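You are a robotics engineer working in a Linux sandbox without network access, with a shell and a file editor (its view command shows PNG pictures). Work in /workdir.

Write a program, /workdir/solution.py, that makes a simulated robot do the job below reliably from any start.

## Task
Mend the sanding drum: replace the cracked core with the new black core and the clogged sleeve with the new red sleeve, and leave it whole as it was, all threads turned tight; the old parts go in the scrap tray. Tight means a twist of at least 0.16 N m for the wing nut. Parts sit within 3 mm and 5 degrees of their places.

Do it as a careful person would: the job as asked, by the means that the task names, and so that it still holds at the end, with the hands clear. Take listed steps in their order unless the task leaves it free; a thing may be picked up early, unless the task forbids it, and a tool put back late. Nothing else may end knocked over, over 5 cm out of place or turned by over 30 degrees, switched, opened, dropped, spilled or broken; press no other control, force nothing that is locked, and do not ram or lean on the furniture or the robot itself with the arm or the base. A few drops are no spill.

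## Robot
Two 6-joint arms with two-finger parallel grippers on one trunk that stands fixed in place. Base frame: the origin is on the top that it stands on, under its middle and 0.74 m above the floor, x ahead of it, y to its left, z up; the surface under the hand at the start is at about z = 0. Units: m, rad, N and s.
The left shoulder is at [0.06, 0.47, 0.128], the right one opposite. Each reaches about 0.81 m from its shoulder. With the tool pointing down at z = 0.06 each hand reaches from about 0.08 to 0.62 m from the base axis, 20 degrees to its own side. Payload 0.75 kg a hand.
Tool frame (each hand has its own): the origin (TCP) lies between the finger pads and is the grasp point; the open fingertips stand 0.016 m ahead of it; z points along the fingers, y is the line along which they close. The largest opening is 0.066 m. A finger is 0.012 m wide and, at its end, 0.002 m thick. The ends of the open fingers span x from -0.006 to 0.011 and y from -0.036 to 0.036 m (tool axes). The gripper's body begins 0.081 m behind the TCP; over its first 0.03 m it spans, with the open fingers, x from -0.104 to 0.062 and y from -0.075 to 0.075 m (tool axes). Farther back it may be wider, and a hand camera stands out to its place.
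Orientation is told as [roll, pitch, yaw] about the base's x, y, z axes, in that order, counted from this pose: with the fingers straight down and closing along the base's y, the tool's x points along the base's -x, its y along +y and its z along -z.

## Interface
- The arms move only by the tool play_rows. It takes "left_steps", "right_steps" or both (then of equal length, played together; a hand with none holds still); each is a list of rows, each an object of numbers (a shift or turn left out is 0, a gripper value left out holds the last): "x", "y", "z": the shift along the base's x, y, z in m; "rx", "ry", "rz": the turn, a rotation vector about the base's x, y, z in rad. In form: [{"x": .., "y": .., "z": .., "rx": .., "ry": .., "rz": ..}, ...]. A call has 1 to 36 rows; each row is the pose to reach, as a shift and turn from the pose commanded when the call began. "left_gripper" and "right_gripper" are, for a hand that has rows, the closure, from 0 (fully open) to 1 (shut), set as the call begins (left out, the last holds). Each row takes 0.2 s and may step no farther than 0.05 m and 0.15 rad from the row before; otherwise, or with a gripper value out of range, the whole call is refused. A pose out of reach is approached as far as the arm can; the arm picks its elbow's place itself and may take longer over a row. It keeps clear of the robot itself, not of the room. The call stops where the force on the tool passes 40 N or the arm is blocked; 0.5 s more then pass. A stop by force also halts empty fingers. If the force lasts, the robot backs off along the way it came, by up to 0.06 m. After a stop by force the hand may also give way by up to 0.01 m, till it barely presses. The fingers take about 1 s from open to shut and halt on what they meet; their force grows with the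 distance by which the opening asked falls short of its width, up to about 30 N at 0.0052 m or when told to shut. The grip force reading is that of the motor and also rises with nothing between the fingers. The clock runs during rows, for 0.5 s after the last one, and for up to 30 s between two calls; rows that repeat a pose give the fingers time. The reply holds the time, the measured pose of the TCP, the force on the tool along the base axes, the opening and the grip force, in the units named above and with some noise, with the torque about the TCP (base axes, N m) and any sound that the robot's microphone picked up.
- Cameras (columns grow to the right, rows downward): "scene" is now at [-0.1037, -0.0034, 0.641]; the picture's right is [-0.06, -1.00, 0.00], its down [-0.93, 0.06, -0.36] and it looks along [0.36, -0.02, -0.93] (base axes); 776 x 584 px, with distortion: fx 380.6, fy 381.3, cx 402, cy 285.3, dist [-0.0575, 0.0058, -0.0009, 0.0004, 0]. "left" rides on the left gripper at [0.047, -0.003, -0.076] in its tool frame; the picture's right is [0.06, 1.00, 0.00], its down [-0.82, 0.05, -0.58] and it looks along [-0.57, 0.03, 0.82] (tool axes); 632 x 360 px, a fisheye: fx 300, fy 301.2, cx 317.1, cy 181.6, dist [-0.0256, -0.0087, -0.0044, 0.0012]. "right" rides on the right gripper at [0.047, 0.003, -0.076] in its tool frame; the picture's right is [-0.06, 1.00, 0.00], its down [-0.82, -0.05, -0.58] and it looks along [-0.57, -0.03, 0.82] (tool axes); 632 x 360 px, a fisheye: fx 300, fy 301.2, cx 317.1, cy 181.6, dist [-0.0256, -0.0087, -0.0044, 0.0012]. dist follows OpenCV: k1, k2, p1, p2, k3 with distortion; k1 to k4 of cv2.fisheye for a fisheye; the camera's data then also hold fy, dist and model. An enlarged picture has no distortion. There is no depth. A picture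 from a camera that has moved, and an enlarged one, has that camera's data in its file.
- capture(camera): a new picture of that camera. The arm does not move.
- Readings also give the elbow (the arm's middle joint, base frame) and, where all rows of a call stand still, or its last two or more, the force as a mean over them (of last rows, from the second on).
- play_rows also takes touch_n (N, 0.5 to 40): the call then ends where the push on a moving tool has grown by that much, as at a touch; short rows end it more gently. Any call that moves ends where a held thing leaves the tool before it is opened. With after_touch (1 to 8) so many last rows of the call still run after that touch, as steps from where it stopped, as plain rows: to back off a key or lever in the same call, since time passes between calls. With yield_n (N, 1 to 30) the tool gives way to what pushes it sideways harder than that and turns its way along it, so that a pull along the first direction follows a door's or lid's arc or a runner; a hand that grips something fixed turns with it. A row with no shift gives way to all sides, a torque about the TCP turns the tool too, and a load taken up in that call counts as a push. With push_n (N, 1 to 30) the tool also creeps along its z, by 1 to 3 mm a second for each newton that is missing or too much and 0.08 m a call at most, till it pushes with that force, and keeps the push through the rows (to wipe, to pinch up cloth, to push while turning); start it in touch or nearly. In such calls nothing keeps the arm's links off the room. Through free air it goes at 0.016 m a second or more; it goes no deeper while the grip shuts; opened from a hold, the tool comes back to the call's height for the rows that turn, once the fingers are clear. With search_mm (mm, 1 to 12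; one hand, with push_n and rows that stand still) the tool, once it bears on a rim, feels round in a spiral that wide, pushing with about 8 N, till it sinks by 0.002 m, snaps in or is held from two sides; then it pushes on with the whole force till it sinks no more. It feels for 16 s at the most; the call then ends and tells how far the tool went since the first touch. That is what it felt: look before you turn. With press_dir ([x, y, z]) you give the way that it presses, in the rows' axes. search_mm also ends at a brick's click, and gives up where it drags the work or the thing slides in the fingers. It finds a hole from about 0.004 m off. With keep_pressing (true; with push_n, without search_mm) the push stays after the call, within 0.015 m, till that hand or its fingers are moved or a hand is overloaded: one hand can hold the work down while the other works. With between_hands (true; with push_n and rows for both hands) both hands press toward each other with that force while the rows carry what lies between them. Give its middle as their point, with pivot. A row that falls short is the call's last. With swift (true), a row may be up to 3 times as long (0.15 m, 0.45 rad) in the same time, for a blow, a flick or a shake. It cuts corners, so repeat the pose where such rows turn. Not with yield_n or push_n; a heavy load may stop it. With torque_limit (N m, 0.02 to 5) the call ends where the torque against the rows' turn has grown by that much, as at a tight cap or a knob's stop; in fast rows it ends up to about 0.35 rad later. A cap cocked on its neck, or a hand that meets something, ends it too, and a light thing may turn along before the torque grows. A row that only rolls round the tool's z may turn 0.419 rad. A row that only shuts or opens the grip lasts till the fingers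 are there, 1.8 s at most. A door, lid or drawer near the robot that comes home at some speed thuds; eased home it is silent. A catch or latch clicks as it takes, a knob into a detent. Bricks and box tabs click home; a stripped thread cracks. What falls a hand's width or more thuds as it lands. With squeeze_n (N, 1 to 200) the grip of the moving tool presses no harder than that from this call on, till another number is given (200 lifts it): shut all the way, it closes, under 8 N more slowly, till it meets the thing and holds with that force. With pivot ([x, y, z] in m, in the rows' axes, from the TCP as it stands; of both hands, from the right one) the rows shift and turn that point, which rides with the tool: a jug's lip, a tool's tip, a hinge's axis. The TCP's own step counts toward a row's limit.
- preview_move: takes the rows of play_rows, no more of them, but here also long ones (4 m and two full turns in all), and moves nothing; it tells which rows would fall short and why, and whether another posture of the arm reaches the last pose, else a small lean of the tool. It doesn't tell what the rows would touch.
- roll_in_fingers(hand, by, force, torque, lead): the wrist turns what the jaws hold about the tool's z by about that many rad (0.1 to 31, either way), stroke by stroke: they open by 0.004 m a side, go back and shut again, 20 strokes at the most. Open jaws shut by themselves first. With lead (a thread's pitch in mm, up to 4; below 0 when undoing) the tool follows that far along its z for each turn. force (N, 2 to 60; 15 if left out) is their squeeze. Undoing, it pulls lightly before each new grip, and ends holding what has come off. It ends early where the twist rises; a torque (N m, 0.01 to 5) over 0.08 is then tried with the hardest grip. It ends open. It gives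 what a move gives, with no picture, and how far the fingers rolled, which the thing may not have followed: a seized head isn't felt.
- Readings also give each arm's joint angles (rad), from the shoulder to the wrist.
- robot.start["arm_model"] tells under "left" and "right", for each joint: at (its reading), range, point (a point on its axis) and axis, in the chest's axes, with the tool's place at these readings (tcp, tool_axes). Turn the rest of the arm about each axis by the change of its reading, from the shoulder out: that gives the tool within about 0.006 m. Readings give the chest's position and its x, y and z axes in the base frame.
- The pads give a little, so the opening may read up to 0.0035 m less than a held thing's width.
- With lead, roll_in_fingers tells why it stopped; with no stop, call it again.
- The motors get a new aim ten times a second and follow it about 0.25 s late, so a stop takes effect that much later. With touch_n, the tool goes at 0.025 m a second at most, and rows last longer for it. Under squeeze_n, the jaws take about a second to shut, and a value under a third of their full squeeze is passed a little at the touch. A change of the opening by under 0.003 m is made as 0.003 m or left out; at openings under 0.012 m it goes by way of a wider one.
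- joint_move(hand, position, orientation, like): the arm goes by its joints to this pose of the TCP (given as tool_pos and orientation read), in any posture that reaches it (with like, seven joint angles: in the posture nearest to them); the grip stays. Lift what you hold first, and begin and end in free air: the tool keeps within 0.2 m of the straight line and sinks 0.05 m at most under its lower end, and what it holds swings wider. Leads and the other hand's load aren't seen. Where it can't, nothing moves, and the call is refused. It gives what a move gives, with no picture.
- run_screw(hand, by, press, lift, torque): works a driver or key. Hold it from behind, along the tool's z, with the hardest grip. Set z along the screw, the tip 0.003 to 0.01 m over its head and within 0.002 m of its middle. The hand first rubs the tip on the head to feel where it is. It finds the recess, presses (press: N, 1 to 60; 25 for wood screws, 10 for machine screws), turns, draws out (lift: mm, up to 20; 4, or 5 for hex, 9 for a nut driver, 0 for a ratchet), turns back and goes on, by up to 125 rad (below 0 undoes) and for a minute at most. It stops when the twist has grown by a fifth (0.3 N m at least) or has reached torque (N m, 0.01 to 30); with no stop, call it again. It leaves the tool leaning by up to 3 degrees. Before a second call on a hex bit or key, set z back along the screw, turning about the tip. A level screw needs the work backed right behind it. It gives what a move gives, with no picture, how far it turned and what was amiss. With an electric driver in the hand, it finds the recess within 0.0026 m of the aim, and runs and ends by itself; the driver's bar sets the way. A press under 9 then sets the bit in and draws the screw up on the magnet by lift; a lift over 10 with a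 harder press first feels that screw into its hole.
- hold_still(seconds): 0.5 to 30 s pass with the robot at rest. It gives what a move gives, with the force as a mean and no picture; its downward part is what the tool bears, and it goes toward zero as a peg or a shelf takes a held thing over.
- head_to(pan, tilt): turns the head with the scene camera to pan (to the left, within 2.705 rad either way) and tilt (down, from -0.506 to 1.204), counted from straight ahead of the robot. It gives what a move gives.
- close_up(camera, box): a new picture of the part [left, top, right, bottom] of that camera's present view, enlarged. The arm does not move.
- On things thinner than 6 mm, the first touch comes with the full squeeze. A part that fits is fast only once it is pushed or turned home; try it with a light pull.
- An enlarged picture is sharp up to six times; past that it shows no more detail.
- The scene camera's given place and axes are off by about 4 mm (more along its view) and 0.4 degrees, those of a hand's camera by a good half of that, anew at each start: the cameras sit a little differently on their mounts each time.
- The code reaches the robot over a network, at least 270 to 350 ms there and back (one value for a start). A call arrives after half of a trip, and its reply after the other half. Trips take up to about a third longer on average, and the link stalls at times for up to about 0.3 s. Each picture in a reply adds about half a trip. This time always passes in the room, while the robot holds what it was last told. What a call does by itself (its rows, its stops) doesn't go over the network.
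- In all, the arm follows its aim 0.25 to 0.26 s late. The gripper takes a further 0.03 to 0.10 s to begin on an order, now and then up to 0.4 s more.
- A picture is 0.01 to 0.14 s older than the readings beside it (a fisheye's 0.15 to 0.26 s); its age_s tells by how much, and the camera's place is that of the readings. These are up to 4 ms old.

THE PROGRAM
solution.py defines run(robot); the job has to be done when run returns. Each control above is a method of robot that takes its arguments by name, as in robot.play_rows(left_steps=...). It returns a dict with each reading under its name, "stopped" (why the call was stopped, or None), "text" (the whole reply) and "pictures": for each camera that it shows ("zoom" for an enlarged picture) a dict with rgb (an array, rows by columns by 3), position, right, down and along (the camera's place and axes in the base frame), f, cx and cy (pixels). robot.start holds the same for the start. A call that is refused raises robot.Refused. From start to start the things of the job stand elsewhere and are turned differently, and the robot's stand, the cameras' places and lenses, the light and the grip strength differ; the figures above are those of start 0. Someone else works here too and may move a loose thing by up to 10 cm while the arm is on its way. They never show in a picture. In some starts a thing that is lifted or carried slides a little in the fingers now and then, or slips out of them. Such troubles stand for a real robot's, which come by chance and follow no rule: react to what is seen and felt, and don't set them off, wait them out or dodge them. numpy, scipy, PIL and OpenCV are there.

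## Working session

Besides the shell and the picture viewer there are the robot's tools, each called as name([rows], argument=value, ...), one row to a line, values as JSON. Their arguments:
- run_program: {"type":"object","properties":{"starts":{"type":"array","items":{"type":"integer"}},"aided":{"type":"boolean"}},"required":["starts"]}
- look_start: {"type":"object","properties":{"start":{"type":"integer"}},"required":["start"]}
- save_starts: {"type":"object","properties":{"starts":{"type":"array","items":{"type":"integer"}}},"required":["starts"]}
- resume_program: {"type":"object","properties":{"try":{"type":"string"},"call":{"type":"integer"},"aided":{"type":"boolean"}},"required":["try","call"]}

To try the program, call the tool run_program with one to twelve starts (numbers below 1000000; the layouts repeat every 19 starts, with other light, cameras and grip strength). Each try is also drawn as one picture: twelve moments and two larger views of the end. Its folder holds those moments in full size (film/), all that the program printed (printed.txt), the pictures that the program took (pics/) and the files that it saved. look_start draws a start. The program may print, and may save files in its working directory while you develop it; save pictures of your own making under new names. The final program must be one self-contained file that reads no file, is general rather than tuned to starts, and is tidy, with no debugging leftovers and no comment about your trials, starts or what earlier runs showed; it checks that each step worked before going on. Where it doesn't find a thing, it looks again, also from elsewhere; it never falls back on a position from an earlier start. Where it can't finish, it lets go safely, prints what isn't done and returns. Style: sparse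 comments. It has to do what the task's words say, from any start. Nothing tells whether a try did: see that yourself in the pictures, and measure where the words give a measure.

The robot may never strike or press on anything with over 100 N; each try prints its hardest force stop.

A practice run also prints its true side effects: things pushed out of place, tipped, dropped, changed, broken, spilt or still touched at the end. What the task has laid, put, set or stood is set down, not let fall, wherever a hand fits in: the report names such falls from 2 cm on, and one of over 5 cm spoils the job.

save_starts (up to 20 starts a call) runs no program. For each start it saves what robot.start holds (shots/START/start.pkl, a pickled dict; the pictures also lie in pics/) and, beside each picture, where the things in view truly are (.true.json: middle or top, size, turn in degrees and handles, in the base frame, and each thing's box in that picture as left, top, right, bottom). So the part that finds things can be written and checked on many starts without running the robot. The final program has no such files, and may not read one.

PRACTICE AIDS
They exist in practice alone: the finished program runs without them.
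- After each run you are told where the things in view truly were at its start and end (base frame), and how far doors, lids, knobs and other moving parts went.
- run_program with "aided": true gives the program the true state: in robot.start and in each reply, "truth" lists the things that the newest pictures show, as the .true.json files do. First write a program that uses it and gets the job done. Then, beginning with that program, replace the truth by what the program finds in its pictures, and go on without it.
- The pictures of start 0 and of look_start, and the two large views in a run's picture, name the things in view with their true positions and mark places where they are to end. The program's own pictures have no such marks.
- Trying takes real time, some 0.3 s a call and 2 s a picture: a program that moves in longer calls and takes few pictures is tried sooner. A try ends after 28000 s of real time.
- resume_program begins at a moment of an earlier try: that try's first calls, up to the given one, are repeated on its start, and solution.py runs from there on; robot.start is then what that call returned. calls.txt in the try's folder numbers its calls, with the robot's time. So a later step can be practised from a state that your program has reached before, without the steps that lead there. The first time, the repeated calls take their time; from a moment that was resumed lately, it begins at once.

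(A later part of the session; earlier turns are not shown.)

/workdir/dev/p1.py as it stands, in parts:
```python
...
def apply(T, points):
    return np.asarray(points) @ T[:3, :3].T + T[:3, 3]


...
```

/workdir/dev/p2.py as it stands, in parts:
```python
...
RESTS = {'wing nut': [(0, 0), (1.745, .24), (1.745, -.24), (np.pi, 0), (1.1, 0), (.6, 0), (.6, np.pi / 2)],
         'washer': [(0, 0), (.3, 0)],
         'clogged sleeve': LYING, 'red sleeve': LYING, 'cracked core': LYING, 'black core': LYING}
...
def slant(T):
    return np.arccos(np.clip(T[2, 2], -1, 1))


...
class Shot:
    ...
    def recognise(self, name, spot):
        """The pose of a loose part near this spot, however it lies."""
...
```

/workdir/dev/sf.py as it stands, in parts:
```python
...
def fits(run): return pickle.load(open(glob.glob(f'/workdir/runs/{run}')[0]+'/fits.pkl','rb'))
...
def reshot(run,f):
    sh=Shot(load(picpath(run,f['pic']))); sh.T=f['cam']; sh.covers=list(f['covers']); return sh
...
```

```bash
cd /workdir/dev; sed -n 278,336p p5.py; cat p6.py; cat p2.py
```

```text
        return [np.r_[GRID[mask & seen & (norm(GRID - spot, axis=2) < .045)].mean(0), 0] for spot in spots]

    def spotted(self, name, shot, spot):
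        self.cover_tall(shot, name, spot)
        T, share = shot.recognise(name, spot)
        if share > .6:
            self.places[name] = self.grounded(name, T, shot)
        return share > .6

    def confirmed(self, name):
        """Takes a closer look at what seems to be the part."""
        hand = self.vantage(body(name, self.places[name]).mean(0), .18)
        if hand is None:
            del self.places[name]
            return False
        with suppress(Mishap):
            self.see_part(hand, name, .75)
        return name in self.places

    def on_stand(self, name):
        """Whether a part that slipped has come down on the spindle, on its tip or on top of the stack."""
        hand, *view = self.overhead()
        self.clear_view(but=hand)
        hand.travel(self.stand_view(hand, *view))
        height = top_of(self.stack) - .005 if name in PERCHING else TIP - .015
        if self.spotted(name, hand.look(), apply(hand.stand, [0, 0, height])):
            at = (inv(hand.stand) @ self.places[name])[:3, 3]
            on_top = norm(at[:2]) > .004 or at[2] > SEATS[name] + .025
            on_tip = norm(at - [0, 0, TIP - .005]) < .01
            if not (on_top if name in PERCHING else on_tip):
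                del self.places[name]
            elif self.confirmed(name):
                return True
        return self.on_spindle(name)

    def search(self, name):
        """Finds a part that has gone astray, on the stand or on the bench."""
        near = min(self.hands, key=lambda hand: hand.resting).where()[:3, 3]
        if name not in self.laid and self.on_stand(name):
            return
        self.find_tray()
        for shot, look_at in self.overviews(near, NARROW):
            self.follow_spares(shot)
            for spot in sorted(self.traces(name, shot), key=lambda spot: norm(spot - near)):
                if self.spotted(name, look_at(spot), spot) and self.confirmed(name):
                    return
        raise Trouble(f'the {name} was not found')

    def see_stand(self, hand, yaw, tilt, distance=.22, doubtful=None):
        """Looks at the stand to correct the hand, and to tell whether a doubtful part is on it."""
        self.clear_view(but=hand)
        hand.travel(self.stand_view(hand, yaw, tilt, distance))
        shot, first = hand.look(), hand.stand is None
        guess, spread, reach = (self.places['stand'], (.02, .06), 150) if first else (hand.stand, (.005, .02), 50)
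        stack = [name for name in self.stack if name != doubtful]
        stand, share = shot.match(stand_shape(stack), guess, np.repeat(spread, 3), reach)
        if doubtful:
            T, other = shot.match(stand_shape(stack + [doubtful]), guess, np.repeat(spread, 3), reach)
            if doubtful == 'wing nut' or other > np.clip(share + .08, .66, .85):

def run(robot):
    job = Job(robot)
    steps = job.steps()
    for i, (_, *step) in enumerate(steps):
        try:
            job.attempt(*step)
        except Trouble as trouble:
            job.withdraw()
            print(f'Stopped, as {trouble}. Not done: ' + '; '.join(title for title, *_ in steps[i:]) + '.')
            return
    print('The sanding drum is mended.')
COOL, DARK, RED, YELLOW, ANY, STEEL, HIDES = range(7)


def rings(*profile):
    """Points of a turned body, from pairs of radius and height in mm."""
    a = np.linspace(0, 2 * np.pi, 72, endpoint=False)
    return np.vstack([np.c_[r * np.cos(a), r * np.sin(a), np.full(72, z)] for r, z in profile]) / 1000


def slab(length, width, corner, *profile):
    """Points of a rounded rectangle, from pairs of inset and height in mm."""
    points = rings(*[(corner - inset, z) for inset, z in profile])
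    return points + np.sign(points) * [length / 2 - corner, width / 2 - corner, 0] / 1000


def wing(side):
    edge = (10.6, 3.2), (18.8, 6.3), (23.8, 18), (23.9, 19.6), (22.8, 21.7), (20.5, 23.6), (19, 23.8), (17.3, 23), (9, 14)
    return np.array([[x, side * r, z] for r, z in edge for x in (-2.5, 2.5)]) / 1000


def fingers(width):
    corners = np.array([[8.4, .25, 16.8], [-1.7, .25, 16.8], [8.4, 1.7, 16.8], [-1.7, 1.7, 16.8],
                        [24, .25, -63.2], [-15.4, .25, -63.2], [24, 37.6, -63.2], [-15.4, 37.6, -63.2]]) / 1000
    return [((corners + [0, width / 2, 0]) * [1, side, 1], DARK, 2 + side) for side in (-1, 1)]


# A shape is a list of convex pieces, from the top down: points, look of the edge, group for the coarse search.
CORE = rings((21, 0), (23, 2), (23, 48), (21, 50))
SLEEVE = rings((25.5, 0), (26, .5), (26, 49), (25.5, 49.5))
SHAPES = {
    'wing nut': [(rings((5.25, 14.2)), ANY, 1), (wing(1), ANY, 1), (wing(-1), ANY, 1), (rings((9, 14.2)), ANY, 1),
                 (rings((11.25, 0), (9, 14.2)), ANY, 1), (rings((11.25, 0)), ANY, 1), (rings((5.25, 0)), ANY, 1)],
    'washer': [(rings((6.5, 12)), ANY, 0), (rings((24.25, 12)), ANY, 1), (rings((25.5, 10.75)), STEEL, 1),
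               (rings((24.25, 0), (25.5, 1.25), (25.5, 10.75), (24.25, 12)), HIDES, 0)],
    'clogged sleeve': [(rings((24.2, 49.5)), ANY, 1), (SLEEVE, ANY, 1), (rings((24.2, 0)), ANY, 1)],
    'red sleeve': [(rings((24.2, 49.5)), ANY, 0), (SLEEVE, RED, 1), (rings((24.2, 0)), ANY, 0)],
    'cracked core': [(CORE, ANY, 1)],
    'black core': [(CORE, DARK, 1)],
    'tray': [(slab(170, 130, 12, (3, 0), (0, 35)), YELLOW, 1)]}
SEATS = {'wing nut': .136, 'washer': .124, 'clogged sleeve': .074, 'red sleeve': .074, 'cracked core': .074,
         'black core': .074}
TIP = .154
SPINDLE_END = [(rings((4, 154.5)), ANY, 1), (rings((4, 154.5), (5, 153.5)), ANY, 0)]
CELL = .0025
GRID = np.moveaxis(np.mgrid[-.15:.6:CELL, -.55:.55:CELL], 0, -1)

# Size, height and colour of the patch that a thing makes on the bench.
PATCHES = {
    'stand': ((.08, .12), .008, lambda light, red, yellow: (red + yellow < -.13) & (light > -.9) & (light < .05)),
    'tray': ((.17, .13), .018, lambda light, red, yellow: (yellow > .28) & (red < .25)),
    'black core': ((.046, .046), .025, lambda light, red, yellow: (light < -1) & (red < .2)),
    'red sleeve': ((.052, .052), .025, lambda light, red, yellow: red > .3)}

# How a part may come to rest: lean of its axis, and roll about it.
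LYING = [(0, 0), (np.pi / 2, 0), (.5, 0)]
RESTS = {'wing nut': [(0, 0), (1.745, .24), (1.745, -.24), (np.pi, 0), (1.1, 0), (.6, 0), (.6, np.pi / 2)],
         'washer': [(0, 0), (.3, 0)],
         'clogged sleeve': LYING, 'red sleeve': LYING, 'cracked core': LYING, 'black core': LYING}


def body(name, T):
    return apply(T, np.vstack([piece[0] for piece in SHAPES[name]]))


def foot(name, T):
    """The point under a part's middle, level with its lowest point."""
    points = body(name, T)
    return np.r_[points[:, :2].mean(0), points[:, 2].min()]


def resting(name, tip, roll):
    R = turn([0, tip, 0]) @ turn([0, 0, roll])
    return pose(-foot(name, pose([0, 0, 0], R)), R)


def slant(T):
    return np.arccos(np.clip(T[2, 2], -1, 1))


def is_bench(light, red, yellow):
    return (light > -.75) & (red + yellow > -.11) & (red + yellow < .28)


def top_of(stack):
    return max([.074] + [SEATS[name] + body(name, np.eye(4))[:, 2].max() for name in stack])


def stand_shape(stack):
    """The stand with these parts on it, lowest first."""
    top = 1000 * top_of(stack)
    spindle = [(rings((4, 154.5)), ANY, 0), (rings((4, 154.5), (5, 153.5), (5, top)), HIDES, 0)]
    pieces = [] if 'wing nut' in stack else spindle
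    shown = [name for name in stack if name != 'wing nut'][-1:]
    for name in reversed(stack):
        pieces += [(points + [0, 0, SEATS[name]], cue if name in shown else HIDES, 2 * group)
                   for points, cue, group in SHAPES[name] if points[:, 2].any()]
    return pieces + [(rings((26, 62), (26.5, 62.7), (26.5, 73.3), (26, 74)), COOL, 0 if stack else 2),
                     (slab(54, 54, 4, (0, 8), (0, 48)), HIDES, 0),
                     (slab(80, 120, 1.5, (.7, 0), (0, 1), (0, 7), (.7, 8)), COOL, 1)]


def patches(size, mask, other, seen):
    """Places where the mask fills a patch of this size with little else around it, best first."""
    yaws = np.arange(0, np.pi, np.pi / 18) if size[0] != size[1] else [0.]
    half = int((norm(size) / 2 + .03) / CELL)
    cells = np.moveaxis(np.mgrid[-half:half + 1, -half:half + 1], 0, -1) * CELL
    scores = []
    for yaw in yaws:
        out = (abs(cells @ turn([0, 0, yaw])[:2, :2]) - np.array(size) / 2).max(-1)
        inner, band = out < 0, (out > .012) & (out < .028)
        hits, area, clutter, around = [cv2.filter2D((m & seen).astype(np.float32), -1, k / k.sum(), borderType=0)
                                       for m, k in ((mask, inner), (seen, inner), (other, band), (seen, band))]
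        scores.append(hits / (area + .1) * (1 - 1.6 * clutter / (around + .05)))
    score, which = np.max(scores, 0), np.argmax(scores, 0)
    for _ in range(8):
        at = np.unravel_index(score.argmax(), score.shape)
        if score[at] > .08:
            yield upright(*GRID[at], 0, yaws[which[at]])
        score[norm(GRID - GRID[at], axis=2) < max(.05, min(size))] = 0


def sample(image, spots):
    flat = spots.astype(np.float32).reshape(len(spots), -1, 2)
    return cv2.remap(image, flat, None, cv2.INTER_LINEAR, borderMode=cv2.BORDER_REPLICATE).reshape(*spots.shape[:-1], -1)


class Shot:
    """A picture, and the fitting of shapes to its edges."""

    def __init__(self, picture, correction=np.eye(4)):
        axes = Rotation.from_matrix(np.array([picture[k] for k in ('right', 'down', 'along')]).T).as_matrix()
        self.T = correction @ pose(picture['position'], axes)
        self.K = np.array([[picture['f'], 0, picture['cx']], [0, picture.get('fy', picture['f']), picture['cy']], [0, 0, 1]])
        rgb = cv2.undistort(picture['rgb'], self.K, np.array(picture.get('dist', np.zeros(5)), float))
        self.image = cv2.GaussianBlur(rgb.astype(np.float32), (0, 0), .7)
        r, g, b = np.log(cv2.GaussianBlur(self.image, (0, 0), .8) + 12).transpose(2, 0, 1)
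        light = (r + g + b) / 3
        self.cues = np.stack([4 * (b - r), -1.5 * light, 3 * (r - g), 3 * (g - b), 5 * light, 4 * (b - r)])
        self.covers = []

    def project(self, points):
        local = (points - self.T[:3, 3]) @ self.T[:3, :3]
        return local[..., :2] / np.maximum(local[..., 2:], 1e-3) * self.K.diagonal()[:2] + self.K[:2, 2]

    def hull(self, points):
        points = points[cv2.convexHull(self.project(points).astype(np.float32), returnPoints=False)[:, 0]]
        points = np.vstack([points, points[:1]])
        spots = self.project(points)
        return points, spots, unit(np.diff(spots, axis=0))[:, ::-1] * [1, -1]

    def cover(self, shape, T):
        self.covers += [self.hull(apply(T, piece[0])) for piece in shape]

    def shows(self, spots, covers, margin=3):
        seen = ((spots > 5) & (spots < np.array(self.image.shape[1::-1]) - 6)).all(-1)
        for _, corners, normals in covers:
            seen &= (spots @ normals.T - (corners[:-1] * normals).sum(1)).max(-1) > margin
        return seen

    def outline(self, shape, T):
        """Points on the visible edges, with their outward normals in the picture, cues and groups."""
        covers, found = list(self.covers), []
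        above = unit(apply(inv(T), self.T[:3, 3]))[2]
        for points, cue, group in shape if above > .3 else shape[::-1]:
            if not np.ptp(points[:, 2]) and (above if points[0, 2] else -above) < .15:
                continue
            corners, spots, normals = hull = self.hull(apply(T, points))
            run = np.r_[0, np.cumsum(norm(np.diff(spots, axis=0), axis=1))]
            at = np.linspace(0, run[-1], int(np.clip(run[-1] / 5, 40, 300)), endpoint=False)
            points = np.c_[[np.interp(at, run, c) for c in corners.T]].T
            keep = self.shows(self.project(points), covers) & (cue != HIDES)
            side = np.searchsorted(run, at[keep], 'right') - 1
            found.append((points[keep], normals[side], np.full(len(side), cue), np.full(len(side), group)))
            covers.append(hull)
        return [np.concatenate(column) for column in zip(*found)]

    def read_cues(self, spots, cues, blur=0):
        values = np.zeros(spots.shape[:-1])
        for cue in set(cues):
            image = cv2.GaussianBlur(self.cues[cue], (0, 0), blur) if blur else self.cues[cue]
            values[cues == cue] = sample(image, spots[cues == cue])[..., 0]
        return values

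    def best_shift(self, spots, normals, cues, reach, steps=25):
        """The shift in the picture that lays these edges best, and its score."""
        step = max(1.5, reach / steps)
        line = np.arange(-reach, reach + step / 2, step) if reach else np.zeros(1)
        shifts = np.stack(np.meshgrid(line, line), -1).reshape(-1, 2)
        few = slice(None, None, 1 + len(spots) // 120)
        spots, across, cues = spots[few, None] + shifts, (step + 1) * normals[few, None], cues[few]
        along = across[..., ::-1] * [1, -1]
        a, b, c, d = self.read_cues(np.stack([spots - across, spots + across, spots - along, spots + along], 1),
                                    cues, step / 2).transpose(1, 0, 2)
        score = (np.where(cues[:, None] == ANY, abs(a - b), a - b) - abs(c - d)).clip(-.2, .6).mean(0)
        return shifts[score.argmax()], score.max()

    def edges(self, spots, normals, cues, span):
        """How far along its normal each edge lies, and whether one was found."""
        t = np.arange(-span - 4, span + 4.1, .5)
        line = spots[:, None] + t[:, None] * normals[:, None]
        along = normals[:, None, ::-1] * [1.5, -1.5]
        colour = sum(sample(self.image, line + k * along) for k in (-1, 0, 1)) / 3
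        slope = norm(colour[:, 2:] - colour[:, :-2], axis=2)[:, 6:-6]
        cue = self.read_cues(line, cues)
        fits = np.where(cues[:, None] >= ANY, 1, (cue[:, :-16] + cue[:, 3:-13] - cue[:, 13:-3] - cue[:, 16:]).clip(0, 2) / 2)
        t, peak = t[8:-8], (slope[:, 1:-1] >= slope[:, :-2]) & (slope[:, 1:-1] >= slope[:, 2:])
        score = np.sqrt(slope[:, 1:-1]) * fits * peak * np.exp(-(t / span) ** 2)
        i, k = np.arange(len(spots)), score.argmax(1)
        a, b, c = slope[i, k], slope[i, k + 1], slope[i, k + 2]
        return t[k] + .25 * (a - c) / np.minimum(a - 2 * b + c, -1e-6), peak[i, k] & (fits[i, k] > .15) & (b > 3)

    def fit(self, shape, guess, spread, reach=0, start=None):
        """The pose of a shape near the guess, and the share of its edges that the picture bears out."""
        T, prior = guess if start is None else start, np.diag(1 / np.array(spread) ** 2)
        coarse = [(reach, 6), (max(10, reach / 3), 6), (max(6, reach / 12), 5)] if reach else [(0, 8)]
        for stage, (reach, span) in enumerate(coarse + [(0, 5), (0, 3), (0, 2), (0, 2)]):
            points, normals, cues, groups = self.outline(shape, T)
            if (groups > 0).sum() < 12:
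                return guess, 0.
            spots, shifts = self.project(points), np.zeros((len(points), 2))
            for group in set(groups) - {0} if reach else ():
                mine = groups == group if stage else groups > 0
                shifts[mine] = self.best_shift(spots[mine], normals[mine], cues[mine], reach)[0]
            offset, found = self.edges(spots + shifts, normals, cues, span)
            found &= (groups > 0) | (not reach)
            axes = turn([0, 0, heading(guess)]).T
            motions = [*axes, *[np.cross(axis, points - T[:3, 3]) for axis in axes]]
            J = np.array([((self.project(points + 1e-5 * m) - spots) * normals).sum(1) for m in motions]).T / 1e-5
            back = (gap(T, guess).reshape(2, 3) @ axes.T).ravel()
            miss, offset = offset, offset + (shifts * normals).sum(1)
            for scale in np.geomspace(span, max(.6, span / 4), 5):
                weight = found / (1 + (miss / scale) ** 2) ** 2 / (2 * max(1, span / 3)) ** 2
                x = np.linalg.solve((J.T * weight) @ J + prior, (J.T * weight) @ offset + prior @ back)
                miss = offset - J @ x
            T = moved(T, (x.reshape(2, 3) @ axes).ravel())
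        good = found & (abs(miss) < 1.5)
        return T, min(good[groups == group].mean() for group in set(groups) - {0})

    def match(self, shape, guess, spread, reach=0):
        """Fits again from nearer and farther, since an edge close by can mislead one fit."""
        T, share = self.fit(shape, guess, spread, reach)
        for depth, side in (.045, .0005), (-.045, -.0005), (.025, .001), (0, -.0015), (0, .0015), (-.025, 0):
            if .3 < share < .9:
                start = pose(depth * (T[:3, 3] - self.T[:3, 3]) + side * self.T[:3, 1]) @ T
                T, share = max((T, share), self.fit(shape, guess, spread, start=start), key=lambda f: f[1])
        return T, share

    def pixels(self, length, point):
        return length * self.K[0, 0] / norm(point - self.T[:3, 3])

    def box_round(self, spot):
        half = np.clip(self.pixels(.08, spot), 45, 130)
        middle = np.clip(self.project(spot + [0, 0, .012]), half, np.array(self.image.shape[1::-1]) - half)
        return [int(v) for v in (*(middle - half), *(middle + half))]

    def likeliest(self, shape, guesses, spread, reach, count):
        """The best fit among the guesses whose edges promise most."""
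        def promise(T):
            points, normals, cues, groups = self.outline(shape, T)
            main = groups > 0
            if main.sum() <= 25:
                return -1
            return self.best_shift(self.project(points[main]), normals[main], cues[main], reach, 14)[1]

        fits = [self.fit(shape, T, spread, reach) for T in sorted(guesses, key=promise)[-count:]]
        return self.match(shape, max(fits, key=lambda f: f[1])[0], spread)

    def recognise(self, name, spot):
        """The pose of a loose part near this spot, however it lies."""
        guesses = []
        for tip, roll in RESTS[name]:
            yaws = np.arange(0, 2 * np.pi, np.pi / 12) if tip or name == 'wing nut' else [0]
            guesses += [upright(*spot, yaw) @ resting(name, tip, roll) for yaw in yaws]
        T, share = self.likeliest(SHAPES[name], guesses, [.012, .012, .012, .1, .1, .1], self.pixels(.024, spot), 10)
        inside = np.linspace(body(name, T), body(name, T).mean(0), 4)
        return T, share * min(1, self.shows(self.project(inside), self.covers).mean() / .6)

    def chart(self, height):
        """The level at this height seen from above: light, red and yellow against the bench's, and what is in view."""
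        spots = self.project(np.dstack([GRID, np.full(GRID.shape[:2], height)]))
        seen = self.shows(spots, self.covers)
        r, g, b = np.log(sample(self.image, spots) + 12).transpose(2, 0, 1)
        tints = np.array([(r + g + b) / 3, r - g, g - b])
        bench = seen & (tints[0] > 4.5) & (tints[1] + tints[2] > .15) & (tints[2] < .5)
        return tints - (np.median(tints[:, bench], 1)[:, None, None] if bench.any() else 0), seen

    def find(self, name, shape):
        size, height, colour = PATCHES[name]
        tints, seen = self.chart(height)
        for guess in patches(size, colour(*tints), ~is_bench(*tints), seen):
            T, share = self.fit(shape, guess, [.01, .01, 1e-4, 1e-4, 1e-4, .1], .012 * self.K[0, 0] / self.T[2, 3])
            if share > (.5 if name == 'tray' else .7):
                return T
        return None
```

```bash
cd /workdir/dev; cat p1.py p3.py; cat t42.py; cat sf.py; cat t39.py
```

```text
"""Mends the sanding drum: strips the spindle, scraps the old core and sleeve, and builds it up with the new ones."""
import re
from contextlib import suppress
from functools import partial
from itertools import product

import cv2
import numpy as np
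from scipy.optimize import least_squares
from scipy.spatial import cKDTree
from scipy.spatial.transform import Rotation

inv, norm = np.linalg.inv, np.linalg.norm
DOWN = np.diag([-1., 1., -1.])


class Trouble(Exception):
    """A step did not work and cannot be mended."""


class Mishap(Exception):
    """A step went wrong and can be tried again."""


def turn(vector):
    return Rotation.from_rotvec(vector).as_matrix()


def turn_vector(R):
    return Rotation.from_matrix(R).as_rotvec()


def unit(v):
    return v / (norm(v, axis=-1, keepdims=True) + 1e-12)


def pose(p, R=None):
    T = np.eye(4)
    T[:3, 3] = p
    T[:3, :3] = np.eye(3) if R is None else R
    return T


def upright(x, y, z=0., yaw=0.):
    return pose([x, y, z], turn([0, 0, yaw]))


def lifted(T, dz):
    return pose([0, 0, dz]) @ T


def apply(T, points):
    return np.asarray(points) @ T[:3, :3].T + T[:3, 3]


def gap(A, B):
    """Shift and turn that lead from pose A to pose B."""
    return np.r_[B[:3, 3] - A[:3, 3], turn_vector(B[:3, :3] @ A[:3, :3].T)]


def moved(T, step):
    return pose(T[:3, 3] + step[:3], turn(step[3:]) @ T[:3, :3])


def between(A, B, step, angle):
    g = gap(A, B)
    n = max(1, int(np.ceil(max(norm(g[:3]) / step, norm(g[3:]) / angle))))
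    return [moved(A, g * i / n) for i in range(1, n + 1)]


def tool(p, yaw, tilt=0.):
    """Tool pose with the fingers down, leaning by tilt towards the heading yaw."""
    return pose(p, turn([0, 0, yaw]) @ turn([0, -tilt, 0]) @ DOWN)


def heading(T):
    return np.arctan2(-T[0, 1], T[1, 1])


def lean(T):
    return np.arctan2(-T[2, 0], -T[2, 2])


def wrap(angle, period=2 * np.pi):
    return (angle + period / 2) % period - period / 2



class Chain:
    """Kinematics of one arm."""

    def __init__(self, start, side):
        model = start['arm_model'][side]
        chest = pose(start['chest position'], np.array(start['chest axes']).T)
        self.used = [i for i, a in enumerate(model['axis']) if norm(a) > .5]
        self.zero = np.array(model['at'])[self.used]
        self.limits = np.array(model['range'])[self.used]
        self.points = apply(chest, model['point'])[self.used]
        self.axes = unit(np.array(model['axis'])[self.used] @ chest[:3, :3].T)
        self.tip = chest @ pose(model['tcp'], Rotation.from_matrix(np.array(model['tool_axes']).T).as_matrix())

    def forward(self, q):
        T, axes, points = np.eye(4), [], []
        for E, a, p in zip(turn(self.axes * (q - self.zero)[:, None]), self.axes, self.points):
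            axes.append(T[:3, :3] @ a)
            points.append(apply(T, p))
            T = T @ pose(p - E @ p, E)
        T = T @ self.tip
        return T, np.vstack([np.cross(axes, T[:3, 3] - points).T, np.array(axes).T])

    def solve(self, T, q):
        q = np.array(q, float)
        for _ in range(30):
            now, J = self.forward(q)
            e = gap(now, T)
            if abs(e).max() < 1e-5:
                break
            d = np.linalg.solve(J.T @ J + 1e-5 * np.eye(6), J.T @ e)
            q += d * min(1, .4 / abs(d).max())
        return q


class Arm:
    """One arm, steered in true coordinates through its sag, friction and joint offsets."""

    def __init__(self, robot, side):
        self.robot, self.side, self.reply = robot, side, robot.start
        self.chain = Chain(robot.start, side)
        self.command, self.adrift, self.hemmed_in = self.read(), True, False
        self.offsets = np.zeros(6)
        self.bias = np.zeros((2, 6))

    def reading(self, name):
        return np.array(self.reply[f'{self.side}_{name}'])

    def read(self):
        return pose(self.reading('tool_pos'), Rotation.from_euler('xyz', self.reading('orientation')).as_matrix() @ DOWN)

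    def joints(self):
        return self.chain.solve(self.read(), self.reading('joint angles')[self.chain.used])

    def where(self):
        return self.chain.forward(self.joints() + self.offsets)[0]

    def trail(self, q, sense):
        """How far each joint's command has to lead it when it turns in this sense."""
        lever = self.chain.forward(q)[1][2]
        forth = np.array([.0025, -.002, -.0015, .003, .003 + .07 * lever[4], .003]) + self.bias[0]
        back = np.array([-.0025, .07 * lever[1], -.013, -.003, -.003 + .07 * lever[4], -.003]) + self.bias[1]
        return (forth + back) / 2 + sense * (forth - back) / 2

    def rows(self, poses):
        keys = 'x', 'y', 'z', 'rx', 'ry', 'rz'
        return {f'{self.side}_steps': [dict(zip(keys, map(float, gap(self.command, T)))) for T in poses]}

    def play(self, poses, grip=None, **options):
        """Sends the poses as rows; returns why the robot stopped, if it did."""
        if grip is not None:
            options[f'{self.side}_gripper'] = float(grip)
        for i in range(0, len(poses), 36):
            part = poses[i:i + 36]
            self.reply = self.robot.play_rows(**self.rows(part), **options)
            short = [why for name, why in self.reply.items() if 'out of reach' in name]
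            stop, self.hemmed_in = self.reply['stopped'] or ''.join(short), bool(short)
            if stop:
                self.command, self.adrift = self.command_after(stop, [self.command] + part), True
                return stop
            self.command = part[-1]
        return None

    def command_after(self, stop, poses):
        row = re.search(r'row (\d+)', stop)
        if not row or 'line' not in stop:
            return self.read()
        last, way = poses[min(int(row[1]), len(poses) - 1)], unit(gap(poses[1], poses[-1])[:3])
        return pose(way * (way @ gap(last, self.read())[:3])) @ last

    def move(self, *goals, step=.03, learn=True, **options):
        here, q = self.where(), self.joints() + self.offsets
        poses, sense, rest = [self.command], np.zeros(6), q
        for goal in goals:
            for T in between(here, goal, step, .12):
                q = self.chain.solve(T, q)
                sense, rest = np.where(abs(q - rest) > .001, [np.sign(q - rest), q], [sense, rest])
                aim = self.chain.forward(q - self.offsets + self.trail(q, sense))[0]
                poses += between(poses[-1], aim, .049, .148)
            here = goal
        stop = self.play(poses[1:] + poses[-1:], **options)
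        if learn and not stop:
            miss = np.clip(q - self.offsets - self.joints(), -.015, .015) * (sense != 0)
            self.bias += miss * (.375 + .125 * np.outer([1, -1], sense))
        return stop

    def settle(self, goal, within=.001, tries=5):
        for _ in range(tries):
            self.move(goal)
            miss = gap(self.where(), goal)
            if norm(miss[:2]) < within and abs(miss[2]) < 1.5 * within:
                break

    def keep_at(self, point):
        miss = point - self.where()[:3, 3]
        if norm(miss) > .002:
            self.play([pose(.8 * miss.clip(-.006, .006)) @ self.command])

    def anchor(self):
        """A short move by the joints fixes the commanded pose anew."""
        T = lifted(self.read(), .012)
        angles = Rotation.from_matrix(T[:3, :3] @ DOWN).as_euler('xyz')
        with suppress(self.robot.Refused):
            self.reply = self.robot.joint_move(hand=self.side, position=T[:3, 3].tolist(), orientation=angles.tolist(),
                                               like=self.reading('joint angles').tolist())
            self.command, self.adrift = T, False
            self.bias *= 0

    def grip(self, closure, **options):
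        self.play([self.command], grip=closure, **options)
        return float(self.reading('grip_width'))

    def roll(self, angle, pace=.41, **options):
        """Turns the hand about its own axis, anticlockwise from above for a positive angle."""
        way = np.r_[0, 0, 0, -angle * self.command[:3, 2]]
        n = int(np.ceil(abs(angle) / pace))
        return self.play([moved(self.command, way * i / n) for i in range(n + 1)], **options)

import re,glob,numpy as np
rows=[]
for p in sorted(glob.glob('/workdir/runs/0[2-5]*/trace.txt')):
    if int(p.split('/')[3][:3])<23: continue
    plan=miss=st=None; first=True
    for l in open(p):
        m=re.search(r"plan \('([a-z ]+)', '(\w+)'.* tilt (\S+)",l)
        if m: plan=m.groups()
        m=re.search(r"settle miss \[([^\]]*)\]",l)
        if m: miss=np.array(m[1].split(),float)
        m=re.search(r"  see_stand . \[([^\]]*)\]",l)
        if m: st=np.array(m[1].split(),float)
        m=re.search(r'^(\d+) \S+\s+pick . \[([^\]]*)\] r\[([^\]]*)\].* w(0\.\d+) ([a-z ]+) \[([^\]]*)\] y\S+ t(\d+)',l)
        if m and plan and m[5]=='washer' and plan[1]=='bench' and first:
            first=False
            b=np.array(m[2].split(),float); t=np.array(m[6].split(),float); dz=b[2]+6-t[2]
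            rows.append((3.3-miss[2]-dz,miss[2],dz,st[2],float(plan[2]),p.split('/')[3]))
rows.sort()
print(len(rows),np.percentile([r[0] for r in rows],[0,5,25,50,75,95,100]).round(1))
for r in rows[:3]+rows[-8:]: print(np.round(r[:5],1),r[5])
"""show fits: sf.py cols width run:pic[,pic] ..."""
from tv import *
def fits(run): return pickle.load(open(glob.glob(f'/workdir/runs/{run}')[0]+'/fits.pkl','rb'))
import functools
@functools.lru_cache(None)
def picmap(run):
    L=pickle.load(open(f'/workdir/runs/{run}/log.pkl','rb')); ids=[x[0] for x in L if x[1] in ('capture','close_up')]
    f=[p for p in sorted(glob.glob(f'/workdir/runs/{run}/pics/*.png'),key=lambda p:int(p.split('/')[-1].split('_')[0])) if '/000_' not in p]
    return dict(zip(ids[::-1],f[::-1]))
def picpath(run,pic): return picmap(run)[pic]
def reshot(run,f):
    sh=Shot(load(picpath(run,f['pic']))); sh.T=f['cam']; sh.covers=list(f['covers']); return sh
def picture(run,pic,F=None):
    F=[f for f in (F or fits(run)) if f['pic']==pic]; im=None
    best={}
    for f in F:
        k=(f['who'],len(f['shape']),len(f['shape'][0][0]))
        if k not in best or f['q']>best[k]['q']: best[k]=f
    if not F: im=cv2.imread(picpath(run,pic))
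    for f in best.values():
        sh=reshot(run,f)
        if im is not None: 
            base=im; a=draw(sh,[(f['shape'],f['T'])],thick=22); b=draw(sh,[]); m=(a!=b).any(2); base[m]=a[m]
        else: im=draw(sh,[(f['shape'],f['T'])],thick=22)
    cv2.putText(im,'%s %d '%(run,pic)+' '.join('%.2f'%f['q'] for f in best.values()),(5,22),0,.7,(255,0,0),2)
    return im
if __name__=='__main__':
    ims=[]
    for a in sys.argv[3:]:
        run,pics=a.split(':'); F=fits(run)
        for p in (sorted({f['pic'] for f in F}) if pics=='all' else map(int,pics.split(','))): ims.append(picture(run,p,F))
    mont(ims,int(sys.argv[1]),w=int(sys.argv[2]))
from sf import *
import re
from multiprocessing import Pool
AL={'washer':'clamp washer'}
def one(run):
    out=[]
    try: F=fits(run); lines=open(f'/workdir/runs/{run}/trace.txt').read().split('\n')
    except Exception: return out
    for i,l in enumerate(lines):
        m=re.match(r'(\d+) \S+ STEP search (.*)',l)
        if not m: continue
        name=m[2]; n0=int(m[1])
        f=[f for f in F if f['pic']>n0 and f['pic']<n0+8 and f['who']=='see_stand:match']
        if not f or not f[0]['truth']: continue
        f=f[0]; st=f['guess']
        try: sh=reshot(run,f)
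        except Exception: continue
        t=[o for o in f['truth'] if o['name']==AL.get(name,name) and 'centre' in o]
        T,q=sh.recognise(name,apply(st,[0,0,TIP-.015])); M=inv(st)@T
        tr=((np.array(t[0]['centre'])-st[:3,3])*1000).round() if t else None
        out.append('%s %d %-14s q%.2f %s s%.0f | true %s t%s'%(run,f['pic'],name,q,(M[:3,3]*1000).round(),np.degrees(slant(M)),tr,t[0]['tilt'] if t else ''))
    return out
if __name__=='__main__':
    runs=[p.split('/')[-1] for p in sorted(glob.glob('/workdir/runs/0[234]*')) if int(p.split('/')[-1][:3])>=26]
    with Pool(2) as P: R=sum(P.map(one,runs,1),[])
    print(len(R))
    for r in R:
        if float(re.search(r' q(\S+)',r)[1])>.55: print(r)
```

```bash
cd /workdir/dev; cp old/final_047.py ../solution.py; sed -i "s/if m and plan and m\[5\]=='washer'/if m and plan and miss is not None and m[5]=='washer'/" t42.py; python3 t42.py; nproc
```

```text
2Traceback (most recent call last):
  File "/workdir/dev/t42.py", line 17, in <module>
    rows.append((3.3-miss[2]-dz,miss[2],dz,st[2],float(plan[2]),p.split('/')[3]))
                                           ~~^^^
TypeError: 'NoneType' object is not subscriptable
```

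```bash
cd /workdir/dev; sed -i "s/and miss is not None and/and miss is not None and st is not None and/" t42.py; python3 t42.py; grep -n "washer" /workdir/runs/051_start89/trace.txt | head -20; cat dv.py
```

```text
97 [-2.2  2.5  3.2  3.8  4.3  5.   5.7]
[-2.2  5.2  0.3  0.1  0. ] 046_start124
[ 2.1  1.5 -0.3 -0.2  0. ] 046_start126
[ 2.2  0.8  0.3 -0.1  0. ] 041_start92
[ 4.9 -0.7 -0.9 -0.1  0. ] 046_start117
[ 5.  -1.  -0.7 -0.3  0. ] 048_start129
[ 5.  -0.7 -1.  -0.3  0. ] 026_start57
[ 5.  -1.4 -0.3 -0.3  0. ] 042_start100
[ 5.3 -1.5 -0.5 -0.4  0. ] 041_start88
[ 5.3 -1.1 -0.9 -0.2  0. ] 023_start38
[ 5.4 -1.4 -0.7 -0.   0. ] 033_start63
[ 5.7 -1.5 -0.9 -0.7  0. ] 051_start89
56:96 219s STEP carry washer bench
57:98 219s   plan ('washer', 'bench', 0.003) -> right yaw 1.09 tilt 0.00 end 0.00
61:108 237s   pick r [301.3 -10.9 184.1] r[-0.4  0.3 62.8] F[ -8.1 -14.5  -8.4] w0.0496 washer [301 -10 191] y70.0 t1
62:114 246s   settle miss [ -0.9  -4.4 -11.1] r [299.3 -16.1 146.1] r[ 23.  -18.4  95.4] F[-6.8 -6.7  2.8] w0.0433 washer [301 -17 180] y110.0 t8
63:115 248s MISHAP carry Mishap('the washer has left the fingers') ['carry:1357', '<genexpr>:1357', 'transfer:1336', 'hanging:1502', 'go:653']
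64:118 252s STEP carry washer bench
65:118 252s STEP search washer
70:122 257s STEP carry washer bench
71:122 257s STEP search washer
76:126 262s STEP carry washer bench
77:126 262s STEP search washer
82:130 266s STEP carry washer bench
83:130 266s STEP search washer
88:134 271s STEP carry washer bench
89:134 271s STEP search washer
94:138 275s STEP carry washer bench
95:138 275s STEP search washer
100:142 280s STEP carry washer bench
101:142 280s STEP search washer
106:146 284s TROUBLE take off the washer it failed again and again
import pickle, time, os, traceback, sys
np.set_printoptions(precision=4, suppress=True, linewidth=220)
ALIAS = {'washer': 'clamp washer', 'stand': 'guide wheel', 'tray': 'scrap tray'}
class Spy:
    def __init__(s, robot, n=0): s.r = robot; s.start = robot.start; s.Refused = robot.Refused; s.n = n; s.log = []; s.truth = robot.start.get('truth'); s.fits = []; s.out = open('trace.txt', 'w'); s.t = 0; s.pic = None; s.hook = None
    def say(s, *a): print(s.n, '%.0fs' % s.t, *a, file=s.out, flush=True)
    def __getattr__(s, name):
        def f(**kw):
            try: r = getattr(s.r, name)(**kw)
            except s.Refused as e: s.say('   REFUSED', name, str(e)[:200]); raise
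            s.n += 1; s.t = r.get('time', s.t)
            if 'truth' in r: s.truth = r['truth']
            if r.get('pictures'): s.pic = s.n
            if any('out of reach' in k for k in r) and name != 'preview_move': s.say('   SHORT', r['text'][:200])
            if r.get('stopped'): s.say('   STOP', r['stopped'][:130])
            if name == 'preview_move' and 'short' in r['text']: s.say('   PREVIEW', r['text'][:120])
            if r.get('sound'): s.say('   SOUND', r['sound'])
            s.log.append((s.n, name, kw, {k: v for k, v in r.items() if k not in ('pictures', 'text')})); return r
        return f
    def thing(s, name):
        for o in s.truth or []:
            if o['name'] == ALIAS.get(name, name) and 'centre' in o: return o
    def tr(s, *names): return ' | '.join('%s %s y%s t%s' % (n, (np.array(o['centre']) * 1000).round().astype(int), o['yaw'], o['tilt']) for n in names for o in [s.thing(n)] if o)
def fmt(T): return '%s r%s' % ((T[:3, 3] * 1000).round(1), np.degrees(turn_vector(T[:3, :3])).round(1))
def mm(p): return (np.array(p) * 1000).round().astype(int)
def instrument(b, job):
    depth = [0]
    def spy(name):
        f = getattr(Shot, name)
        def g(shot, shape, guess, *a, **k):
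            depth[0] += 1
            try: T, q = f(shot, shape, guess, *a, **k)
            finally: depth[0] -= 1
            if not depth[0]:
                who = sys._getframe(1).f_code.co_name
                b.fits.append(dict(pic=b.pic, who=who + ':' + name, cam=shot.T, covers=list(shot.covers), shape=SHAPES[shape] if name == 'recognise' else shape, guess=guess, args=a, T=T, q=q, truth=b.truth))
                if who != 'find': b.say('   ', name, who, 'q%.2f' % q, fmt(T), *(['d', (gap(guess, T)[:3] * 1000).round(1)] if name in ('fit', 'match') else ['at', mm(guess)] if name == 'recognise' else []))
            return T, q
        setattr(Shot, name, g)
    for n in 'fit', 'match', 'likeliest', 'recognise': spy(n)
    def wrap_method(cls, name, after=None):
        f = getattr(cls, name)
        def g(self, *a, **k):
            if name in ('carry', 'loosen', 'tighten', 'search', 'survey', 'calibrate', 'check_scrap'):
                pickle.dump((b.n, [{k: dict(v.__dict__, cues=None, image=v.image.astype(np.uint8)) if isinstance(v, Shot) else v for k, v in o.__dict__.items() if k not in ('robot', 'reply', 'hands', 'chain')} for o in [self] + self.hands]), open('cp%d.pkl' % b.n, 'wb'))
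                b.say('STEP', name, *a)
            try: r = f(self, *a, **k)
            except (Mishap, Trouble) as e:
                if not hasattr(e, 'told'): b.say('MISHAP', name, repr(e), [f.name + ':%d' % f.lineno for f in traceback.extract_tb(e.__traceback__) if f.name != 'g']); e.told = 1
                raise
            if after: b.say(' ', name, after(self, a, r))
            return r
        setattr(cls, name, g)
    state = lambda h: '%s %s F%s w%.4f %s' % (h.side[0], fmt(h.where() @ h.held) if h.load else (h.where()[:3, 3] * 1000).round(1), h.reading('force'), h.reading('grip_width'), b.tr(h.load) if h.load else '')
    for n in ('carry', 'loosen', 'tighten'): wrap_method(Job, n, lambda j, a, r: b.tr(a[0] if a and isinstance(a[0], str) else 'wing nut'))
    for n in ('survey', 'check_scrap', 'calibrate', 'free_hands', 'thread_on', 'set_down'): wrap_method(Job, n)
    wrap_method(Job, 'search', lambda j, a, r: ('%s foot %s ' % (fmt(j.places[a[0]]), mm(foot(a[0], j.places[a[0]]))) if a[0] in j.places else 'on stack ') + b.tr(a[0]))
    wrap_method(Job, 'plan', lambda j, a, r: '%s -> ' % (a,) + ('%s yaw %.2f tilt %.2f end %.2f' % (r[0].side, *r[1:]) if r else 'NONE'))
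    wrap_method(Job, 'pick', lambda j, a, r: state(a[0]))
    wrap_method(Job, 'see_stand', lambda j, a, r: '%s %s off %s nut z%.1f yaw %.0f n%d %s' % (a[0].side[0], fmt(a[0].stand), (a[0].offsets * 1000).round(), j.nut[2, 3] * 1000, np.degrees(wrap(heading(a[0].stand @ j.nut) - np.pi / 2, np.pi)), len(j.stack), b.tr('wing nut') if 'wing nut' in j.stack else ''))
    wrap_method(Job, 'see_part', lambda j, a, r: b.tr(a[1]))
    held = Job.see_held
    def see_held(hand, shot):
        r = held(hand, shot); b.say('  see_held', state(hand)); return r
    Job.see_held = staticmethod(see_held)
    wrap_method(Hand, 'sight_fingers', lambda h, a, r: fmt(h.mount))
    wrap_method(Arm, 'settle', lambda h, a, r: 'miss %s ' % (gap(a[0], h.where())[:3] * 1000).round(1) + state(h))
    rel = Hand.release
    def release(h):
        if h.load: b.say('  release', state(h))
        rel(h)
    Hand.release = release
def mend(job, b, first=0):
    for title, *step in job.steps()[first:]:
        try: job.attempt(*step)
        except Trouble as e:
            b.say('TROUBLE', title, e); print('TROUBLE', b.n, title, e); job.withdraw(); return
    print('mended', b.n, '%.0fs' % b.t)
def dev(robot, todo=mend, resume=None):
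    n = 0
    if resume: n, states = pickle.load(open('/workdir/runs/' + resume + '.pkl', 'rb'))
    b = Spy(robot, n); job = Job(b); instrument(b, job)
    if resume:
        for o, d in zip([job] + job.hands, states): o.__dict__.update(d)
        d = job.first_sight; job.first_sight = Shot.__new__(Shot); job.first_sight.__dict__.update(d, image=d['image'].astype(np.float32))
    try: todo(job, b)
    except Exception as e: b.say('FAIL', repr(e), [f.name + ':%d' % f.lineno for f in traceback.extract_tb(e.__traceback__)][2:]); print('FAIL', b.n, repr(e))
    pickle.dump(b.log, open('log.pkl', 'wb')); pickle.dump(b.fits, open('fits.pkl', 'wb'))
```

```bash
cd /workdir/dev; sed -n 56,76p /workdir/runs/051_start89/trace.txt | cut -c1-230; cat e22.py; cat /workdir/runs/051_start89/printed.txt | tail -15
```

```text
96 219s STEP carry washer bench
98 219s   plan ('washer', 'bench', 0.003) -> right yaw 1.09 tilt 0.00 end 0.00
100 223s     match see_stand q0.98 [301.5 -10.6  -0.8] r[ 0.2 -0.4  2.4] d [ 1.3  0.2 -1.5]
100 223s   see_stand r [300.4 -11.1  -0.7] r[0.  0.  2.4] off [ 10.  -1.  -2. -13.  -6.   9.] nut z145.2 yaw -52 n3 
106 233s   settle miss [ 0.9 -0.5 -1.5] r [302.7  -8.9 141.3] F[ 5.5 11.4  0.1] w0.0660 
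108 237s   pick r [301.3 -10.9 184.1] r[-0.4  0.3 62.8] F[ -8.1 -14.5  -8.4] w0.0496 washer [301 -10 191] y70.0 t1
114 246s   settle miss [ -0.9  -4.4 -11.1] r [299.3 -16.1 146.1] r[ 23.  -18.4  95.4] F[-6.8 -6.7  2.8] w0.0433 washer [301 -17 180] y110.0 t8
115 248s MISHAP carry Mishap('the washer has left the fingers') ['carry:1357', '<genexpr>:1357', 'transfer:1336', 'hanging:1502', 'go:653']
118 252s STEP carry washer bench
118 252s STEP search washer
120 255s     recognise spotted q0.97 [300.8  -5.1 173.5] r[-1.9  0.  -1.3] at [300 -11 138]
122 257s     match see_stand q0.34 [301.  -10.6  -1.8] r[ 0.9 -0.9  2.4] d [ 0.5  0.5 -1.1]
122 257s     match see_stand q0.22 [299.9 -10.8   1.8] r[ 0.8 -0.1  2.6] d [-0.6  0.3  2.5]
122 257s MISHAP see_stand Mishap('the stand was not recognised') ['see_stand:1087']
122 257s STEP carry washer bench
122 257s STEP search washer
124 259s     recognise spotted q0.97 [301.   -5.  173.5] r[ -0.9   2.2 134. ] at [300 -11 138]
126 262s     match see_stand q0.27 [300.6 -10.6  -1.2] r[ 1.  -1.4  3. ] d [ 0.1  0.5 -0.6]
126 262s     match see_stand q0.18 [301.2 -10.6  -2.1] r[ 0.2 -0.7  2.4] d [ 0.7  0.4 -1.4]
126 262s MISHAP see_stand Mishap('the stand was not recognised') ['see_stand:1087']
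126 262s STEP carry washer bench
def todo(job, b):
    rng = np.random.default_rng(int(abs(b.start['left_tool_pos'][0]) * 1e6 + abs(b.start['right_force'][0]) * 1e3))
    left = {}
    pick = Job.pick
    def hanging(j, hand, name, yaw, tilt):
        pick(j, hand, name, yaw, tilt)
        if not left.get(name) or slant(hand.where() @ hand.held) > .1: return
        if name == 'washer':
            for _ in range(40):
                y, t = hand.azimuth(hand.stand[:3, 3]) + rng.uniform(-2, 2), rng.choice([-1, 1]) * rng.uniform(.45, .55)
                at = lambda z: upright(*hand.stand[:2, 3], hand.stand[2, 3] + z, y) @ pose([0, 0, 0], turn([0, t, 0])) @ inv(hand.held)
                if all(hand.reaches(at(z)) and clearance(at(z), j.obstacles(hand.stand[:3, 3], 'stand')) > .01 for z in (TIP, TIP + .05)): break
            else: return
            left[name] -= 1
            hand.travel(at(TIP + .03)); hand.settle(at(TIP + .004), .0007); hand.go(at(TIP - .008), step=.003, learn=False)
            hand.release(); hand.rise()
            b.say('DROP', name, b.tr(name)); print('HUNG', b.tr(name))
            raise Mishap(f'the {name} has left the fingers')
    Job.pick = hanging
    def stray(name):
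        far = job.nearest_first(job.places['tray'][:3, 3])[1]
        spots = Bench.parking_spots
        Job.nearest_first = lambda j, spot: [far]
        Job.parking_spots = lambda j, h, n, l: [s for s in spots(j, h, n, l) if abs(s[1]) > .17]
        job.attempt(job.carry, name, 'bench')
        del Job.nearest_first, Job.parking_spots
        print('STRAY', b.tr(name))
    hang, lost = (4, 9)[rng.integers(2)], (5, 6)[rng.integers(2)]
    for i, (title, *step) in enumerate(job.steps()):
        left.clear()
        if i == hang: left['washer'] = 1
        try:
            if i == lost: stray(step[1])
            job.attempt(*step)
        except Trouble as e:
            b.say('TROUBLE', title, e); print('TROUBLE', b.n, title, e); job.withdraw(); return
    print('mended', b.n, '%.0fs' % b.t)
def run(robot):
    dev(robot, todo)
Trying again: the washer has left the fingers.
Trying again: the stand was not recognised.
Trying again: the stand was not recognised.
Trying again: the stand was not recognised.
Trying again: the stand was not recognised.
Trying again: the stand was not recognised.
Trying again: the stand was not recognised.
Trying again: the stand was not recognised.
TROUBLE 146 take off the washer it failed again and again
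```

```bash
cd /workdir/dev; grep -n "recognise\|MISHAP\|DROP\|TROUBLE" /workdir/runs/051_start83/trace.txt | cut -c1-200 | tail -20; cat tv.py | head -40; cat > t43.py <<'E'
from sf import *
import re
def test(run, pics):
    F = fits(run)
    for f in F:
        if f['pic'] in pics and f['who'].endswith('recognise'):
            sh = reshot(run, f)
            t = [o for o in f['truth'] if o['name'] == 'clamp washer' and 'centre' in o]
            for rests in [(0, 0), (.3, 0)], [(0, 0), (.3, 0), (.6, 0)], [(0, 0), (.3, 0), (.7, 0)], [(0, 0), (.3, 0), (.8, 0)]:
                RESTS['washer'] = rests
                T, q = sh.recognise('washer', f['guess'])
                print(run, f['pic'], rests[-1], 'q%.2f' % q, (apply(T, [0, 0, .006]) * 1000).round(1), 's%.0f' % np.degrees(slant(T)), '| true', (np.array(t[0]['centre']) * 1000).round(1) if t else None, t[0]['tilt'] if t else '')
if __name__ == '__main__':
    test('051_start83', [365])
E
python3 t43.py
```

```text
248:456 821s     recognise spotted q0.00 [109.1 -94.6   7.2] r[  22.4    6.  -148.5] at [107 -96   0]
249:457 821s     recognise spotted q0.00 [ 15.6 -54.1   7.2] r[  22.4    6.  -148.5] at [ 14 -55   0]
250:462 837s     recognise spotted q0.84 [426.5 236.6  20. ] r[-8.7 16.3 44.8] at [422 248   0]
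252:464 843s     recognise see_part q0.58 [442.2 242.9  11.6] r[-6.  25.1 57.9] at [436 231   0]
253:464 843s MISHAP see_part Mishap('the washer is not where it was') ['see_part:1194']
254:465 843s     recognise spotted q0.33 [506.7 194.3 -12.4] r[-13.3  13.6 103.5] at [509 167   0]
255:466 843s     recognise spotted q0.00 [409.7 349.3   7.2] r[  22.4    6.  -148.5] at [408 348   0]
256:467 843s     recognise spotted q0.02 [413.  346.    2.3] r[ 11.6  15.8 -74.6] at [421 342   0]
257:468 843s     recognise spotted q0.00 [452.1 486.9   7.2] r[  22.4    6.  -148.5] at [450 486   0]
258:469 843s     recognise spotted q0.00 [599.4 375.7   7.2] r[  22.4    6.  -148.5] at [597 374   0]
259:474 857s     recognise spotted q0.16 [449.9  83.1  18.4] r[ 11.9  13.6 -89.2] at [442  75   0]
260:475 857s     recognise spotted q0.55 [481.    0.4  10.4] r[  24.     2.2 -163.4] at [456  10   0]
261:476 857s     recognise spotted q0.15 [ 179.  -158.8   14.6] r[-1.2 16.7  0.4] at [ 190 -176    0]
262:477 857s     recognise spotted q0.07 [ 471.6 -271.4   -2.1] r[ 15.8  13.6 -89.3] at [ 483 -252    0]
263:478 857s     recognise spotted q0.18 [ 369.2 -321.2   15.4] r[  2.8  16.4 -15.2] at [ 352 -319    0]
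264:479 857s     recognise spotted q0.00 [ 528.2 -259.3    6.8] r[  22.6    7.5 -148.4] at [ 524 -242    0]
265:480 857s     recognise spotted q0.19 [ 418.8 -313.4   18.8] r[-28.4   1.2 177.6] at [ 407 -328    0]
266:481 857s     recognise spotted q0.43 [ 574.2 -214.5   17.9] r[  8.1  17.7 -44.7] at [ 567 -231    0]
267:481 857s MISHAP search Trouble('the washer was not found') ['search:1071']
268:481 857s TROUBLE put on the washer the washer was not found
import json, pickle, glob, sys, time
exec(open('/workdir/dev/p1.py').read()); exec(open('/workdir/dev/p2.py').read()); exec(open('/workdir/dev/p3.py').read()); exec(open('/workdir/dev/p4.py').read()); exec(open('/workdir/dev/p5.py').read())
ROOMY, TIGHT = MARGINS[0], MARGINS[2]
from mont import mont
from truth import things
np.set_printoptions(precision=4, suppress=True, linewidth=200)
def load(path):
    d = json.load(open(path.replace('.png', '.json'))); d['rgb'] = cv2.imread(path)[:, :, ::-1].copy(); return d
def draw(shot, items, k=1, box=None, thick=14):
    im = cv2.resize(shot.image[:, :, ::-1].clip(0, 255).astype(np.uint8), None, fx=k, fy=k, interpolation=cv2.INTER_CUBIC)
    for shape, T in items:
        P, N, cue, grp = shot.outline(shape, T)
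        if not len(P): continue
        U = shot.project(P); t, ok = shot.edges(U, N, cue, 2)
        for u, a, o in zip(U, t, ok):
            cv2.circle(im, tuple(np.round(((u + .5) * k - .5) * 16).astype(int)), thick, (0, 255, 0) if o and abs(a) < 1.5 else (0, 0, 255), -1, cv2.LINE_AA, 4)
    if box: im = im[box[1] * k:box[3] * k, box[0] * k:box[2] * k]
    return im
def readpose(r, side): return pose(r[side + '_tool_pos'], Rotation.from_euler('xyz', r[side + '_orientation']).as_matrix() @ DOWN)
def defish(pic, f=700):
    K = np.array([[pic['f'], 0, pic['cx']], [0, pic['fy'], pic['cy']], [0, 0, 1.]]); K2 = np.array([[f, 0, 450], [0, f, 350], [0, 0, 1.]])
    m = cv2.fisheye.initUndistortRectifyMap(K, np.array(pic['dist']), np.eye(3), K2, (900, 700), cv2.CV_32FC1)
    return dict(rgb=cv2.remap(pic['rgb'], *m, cv2.INTER_CUBIC), f=f, cx=450, cy=350, **{k: pic[k] for k in ('position', 'right', 'down', 'along')})
def fmt(T): return '%s r%s' % ((T[:3, 3] * 1000).round(1), np.degrees(turn_vector(T[:3, :3])).round(1))
051_start83 365 (0.3, 0) q0.47 [243.5  97.8 132.7] s14 | true [254.  92. 154.] 46
051_start83 365 (0.6, 0) q0.48 [244.1  99.7 146.3] s29 | true [254.  92. 154.] 46
051_start83 365 (0.7, 0) q0.49 [243.7  98.4 145.4] s35 | true [254.  92. 154.] 46
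051_start83 365 (0.8, 0) q0.98 [248.7  96.  153.1] s46 | true [254.  92. 154.] 46
```

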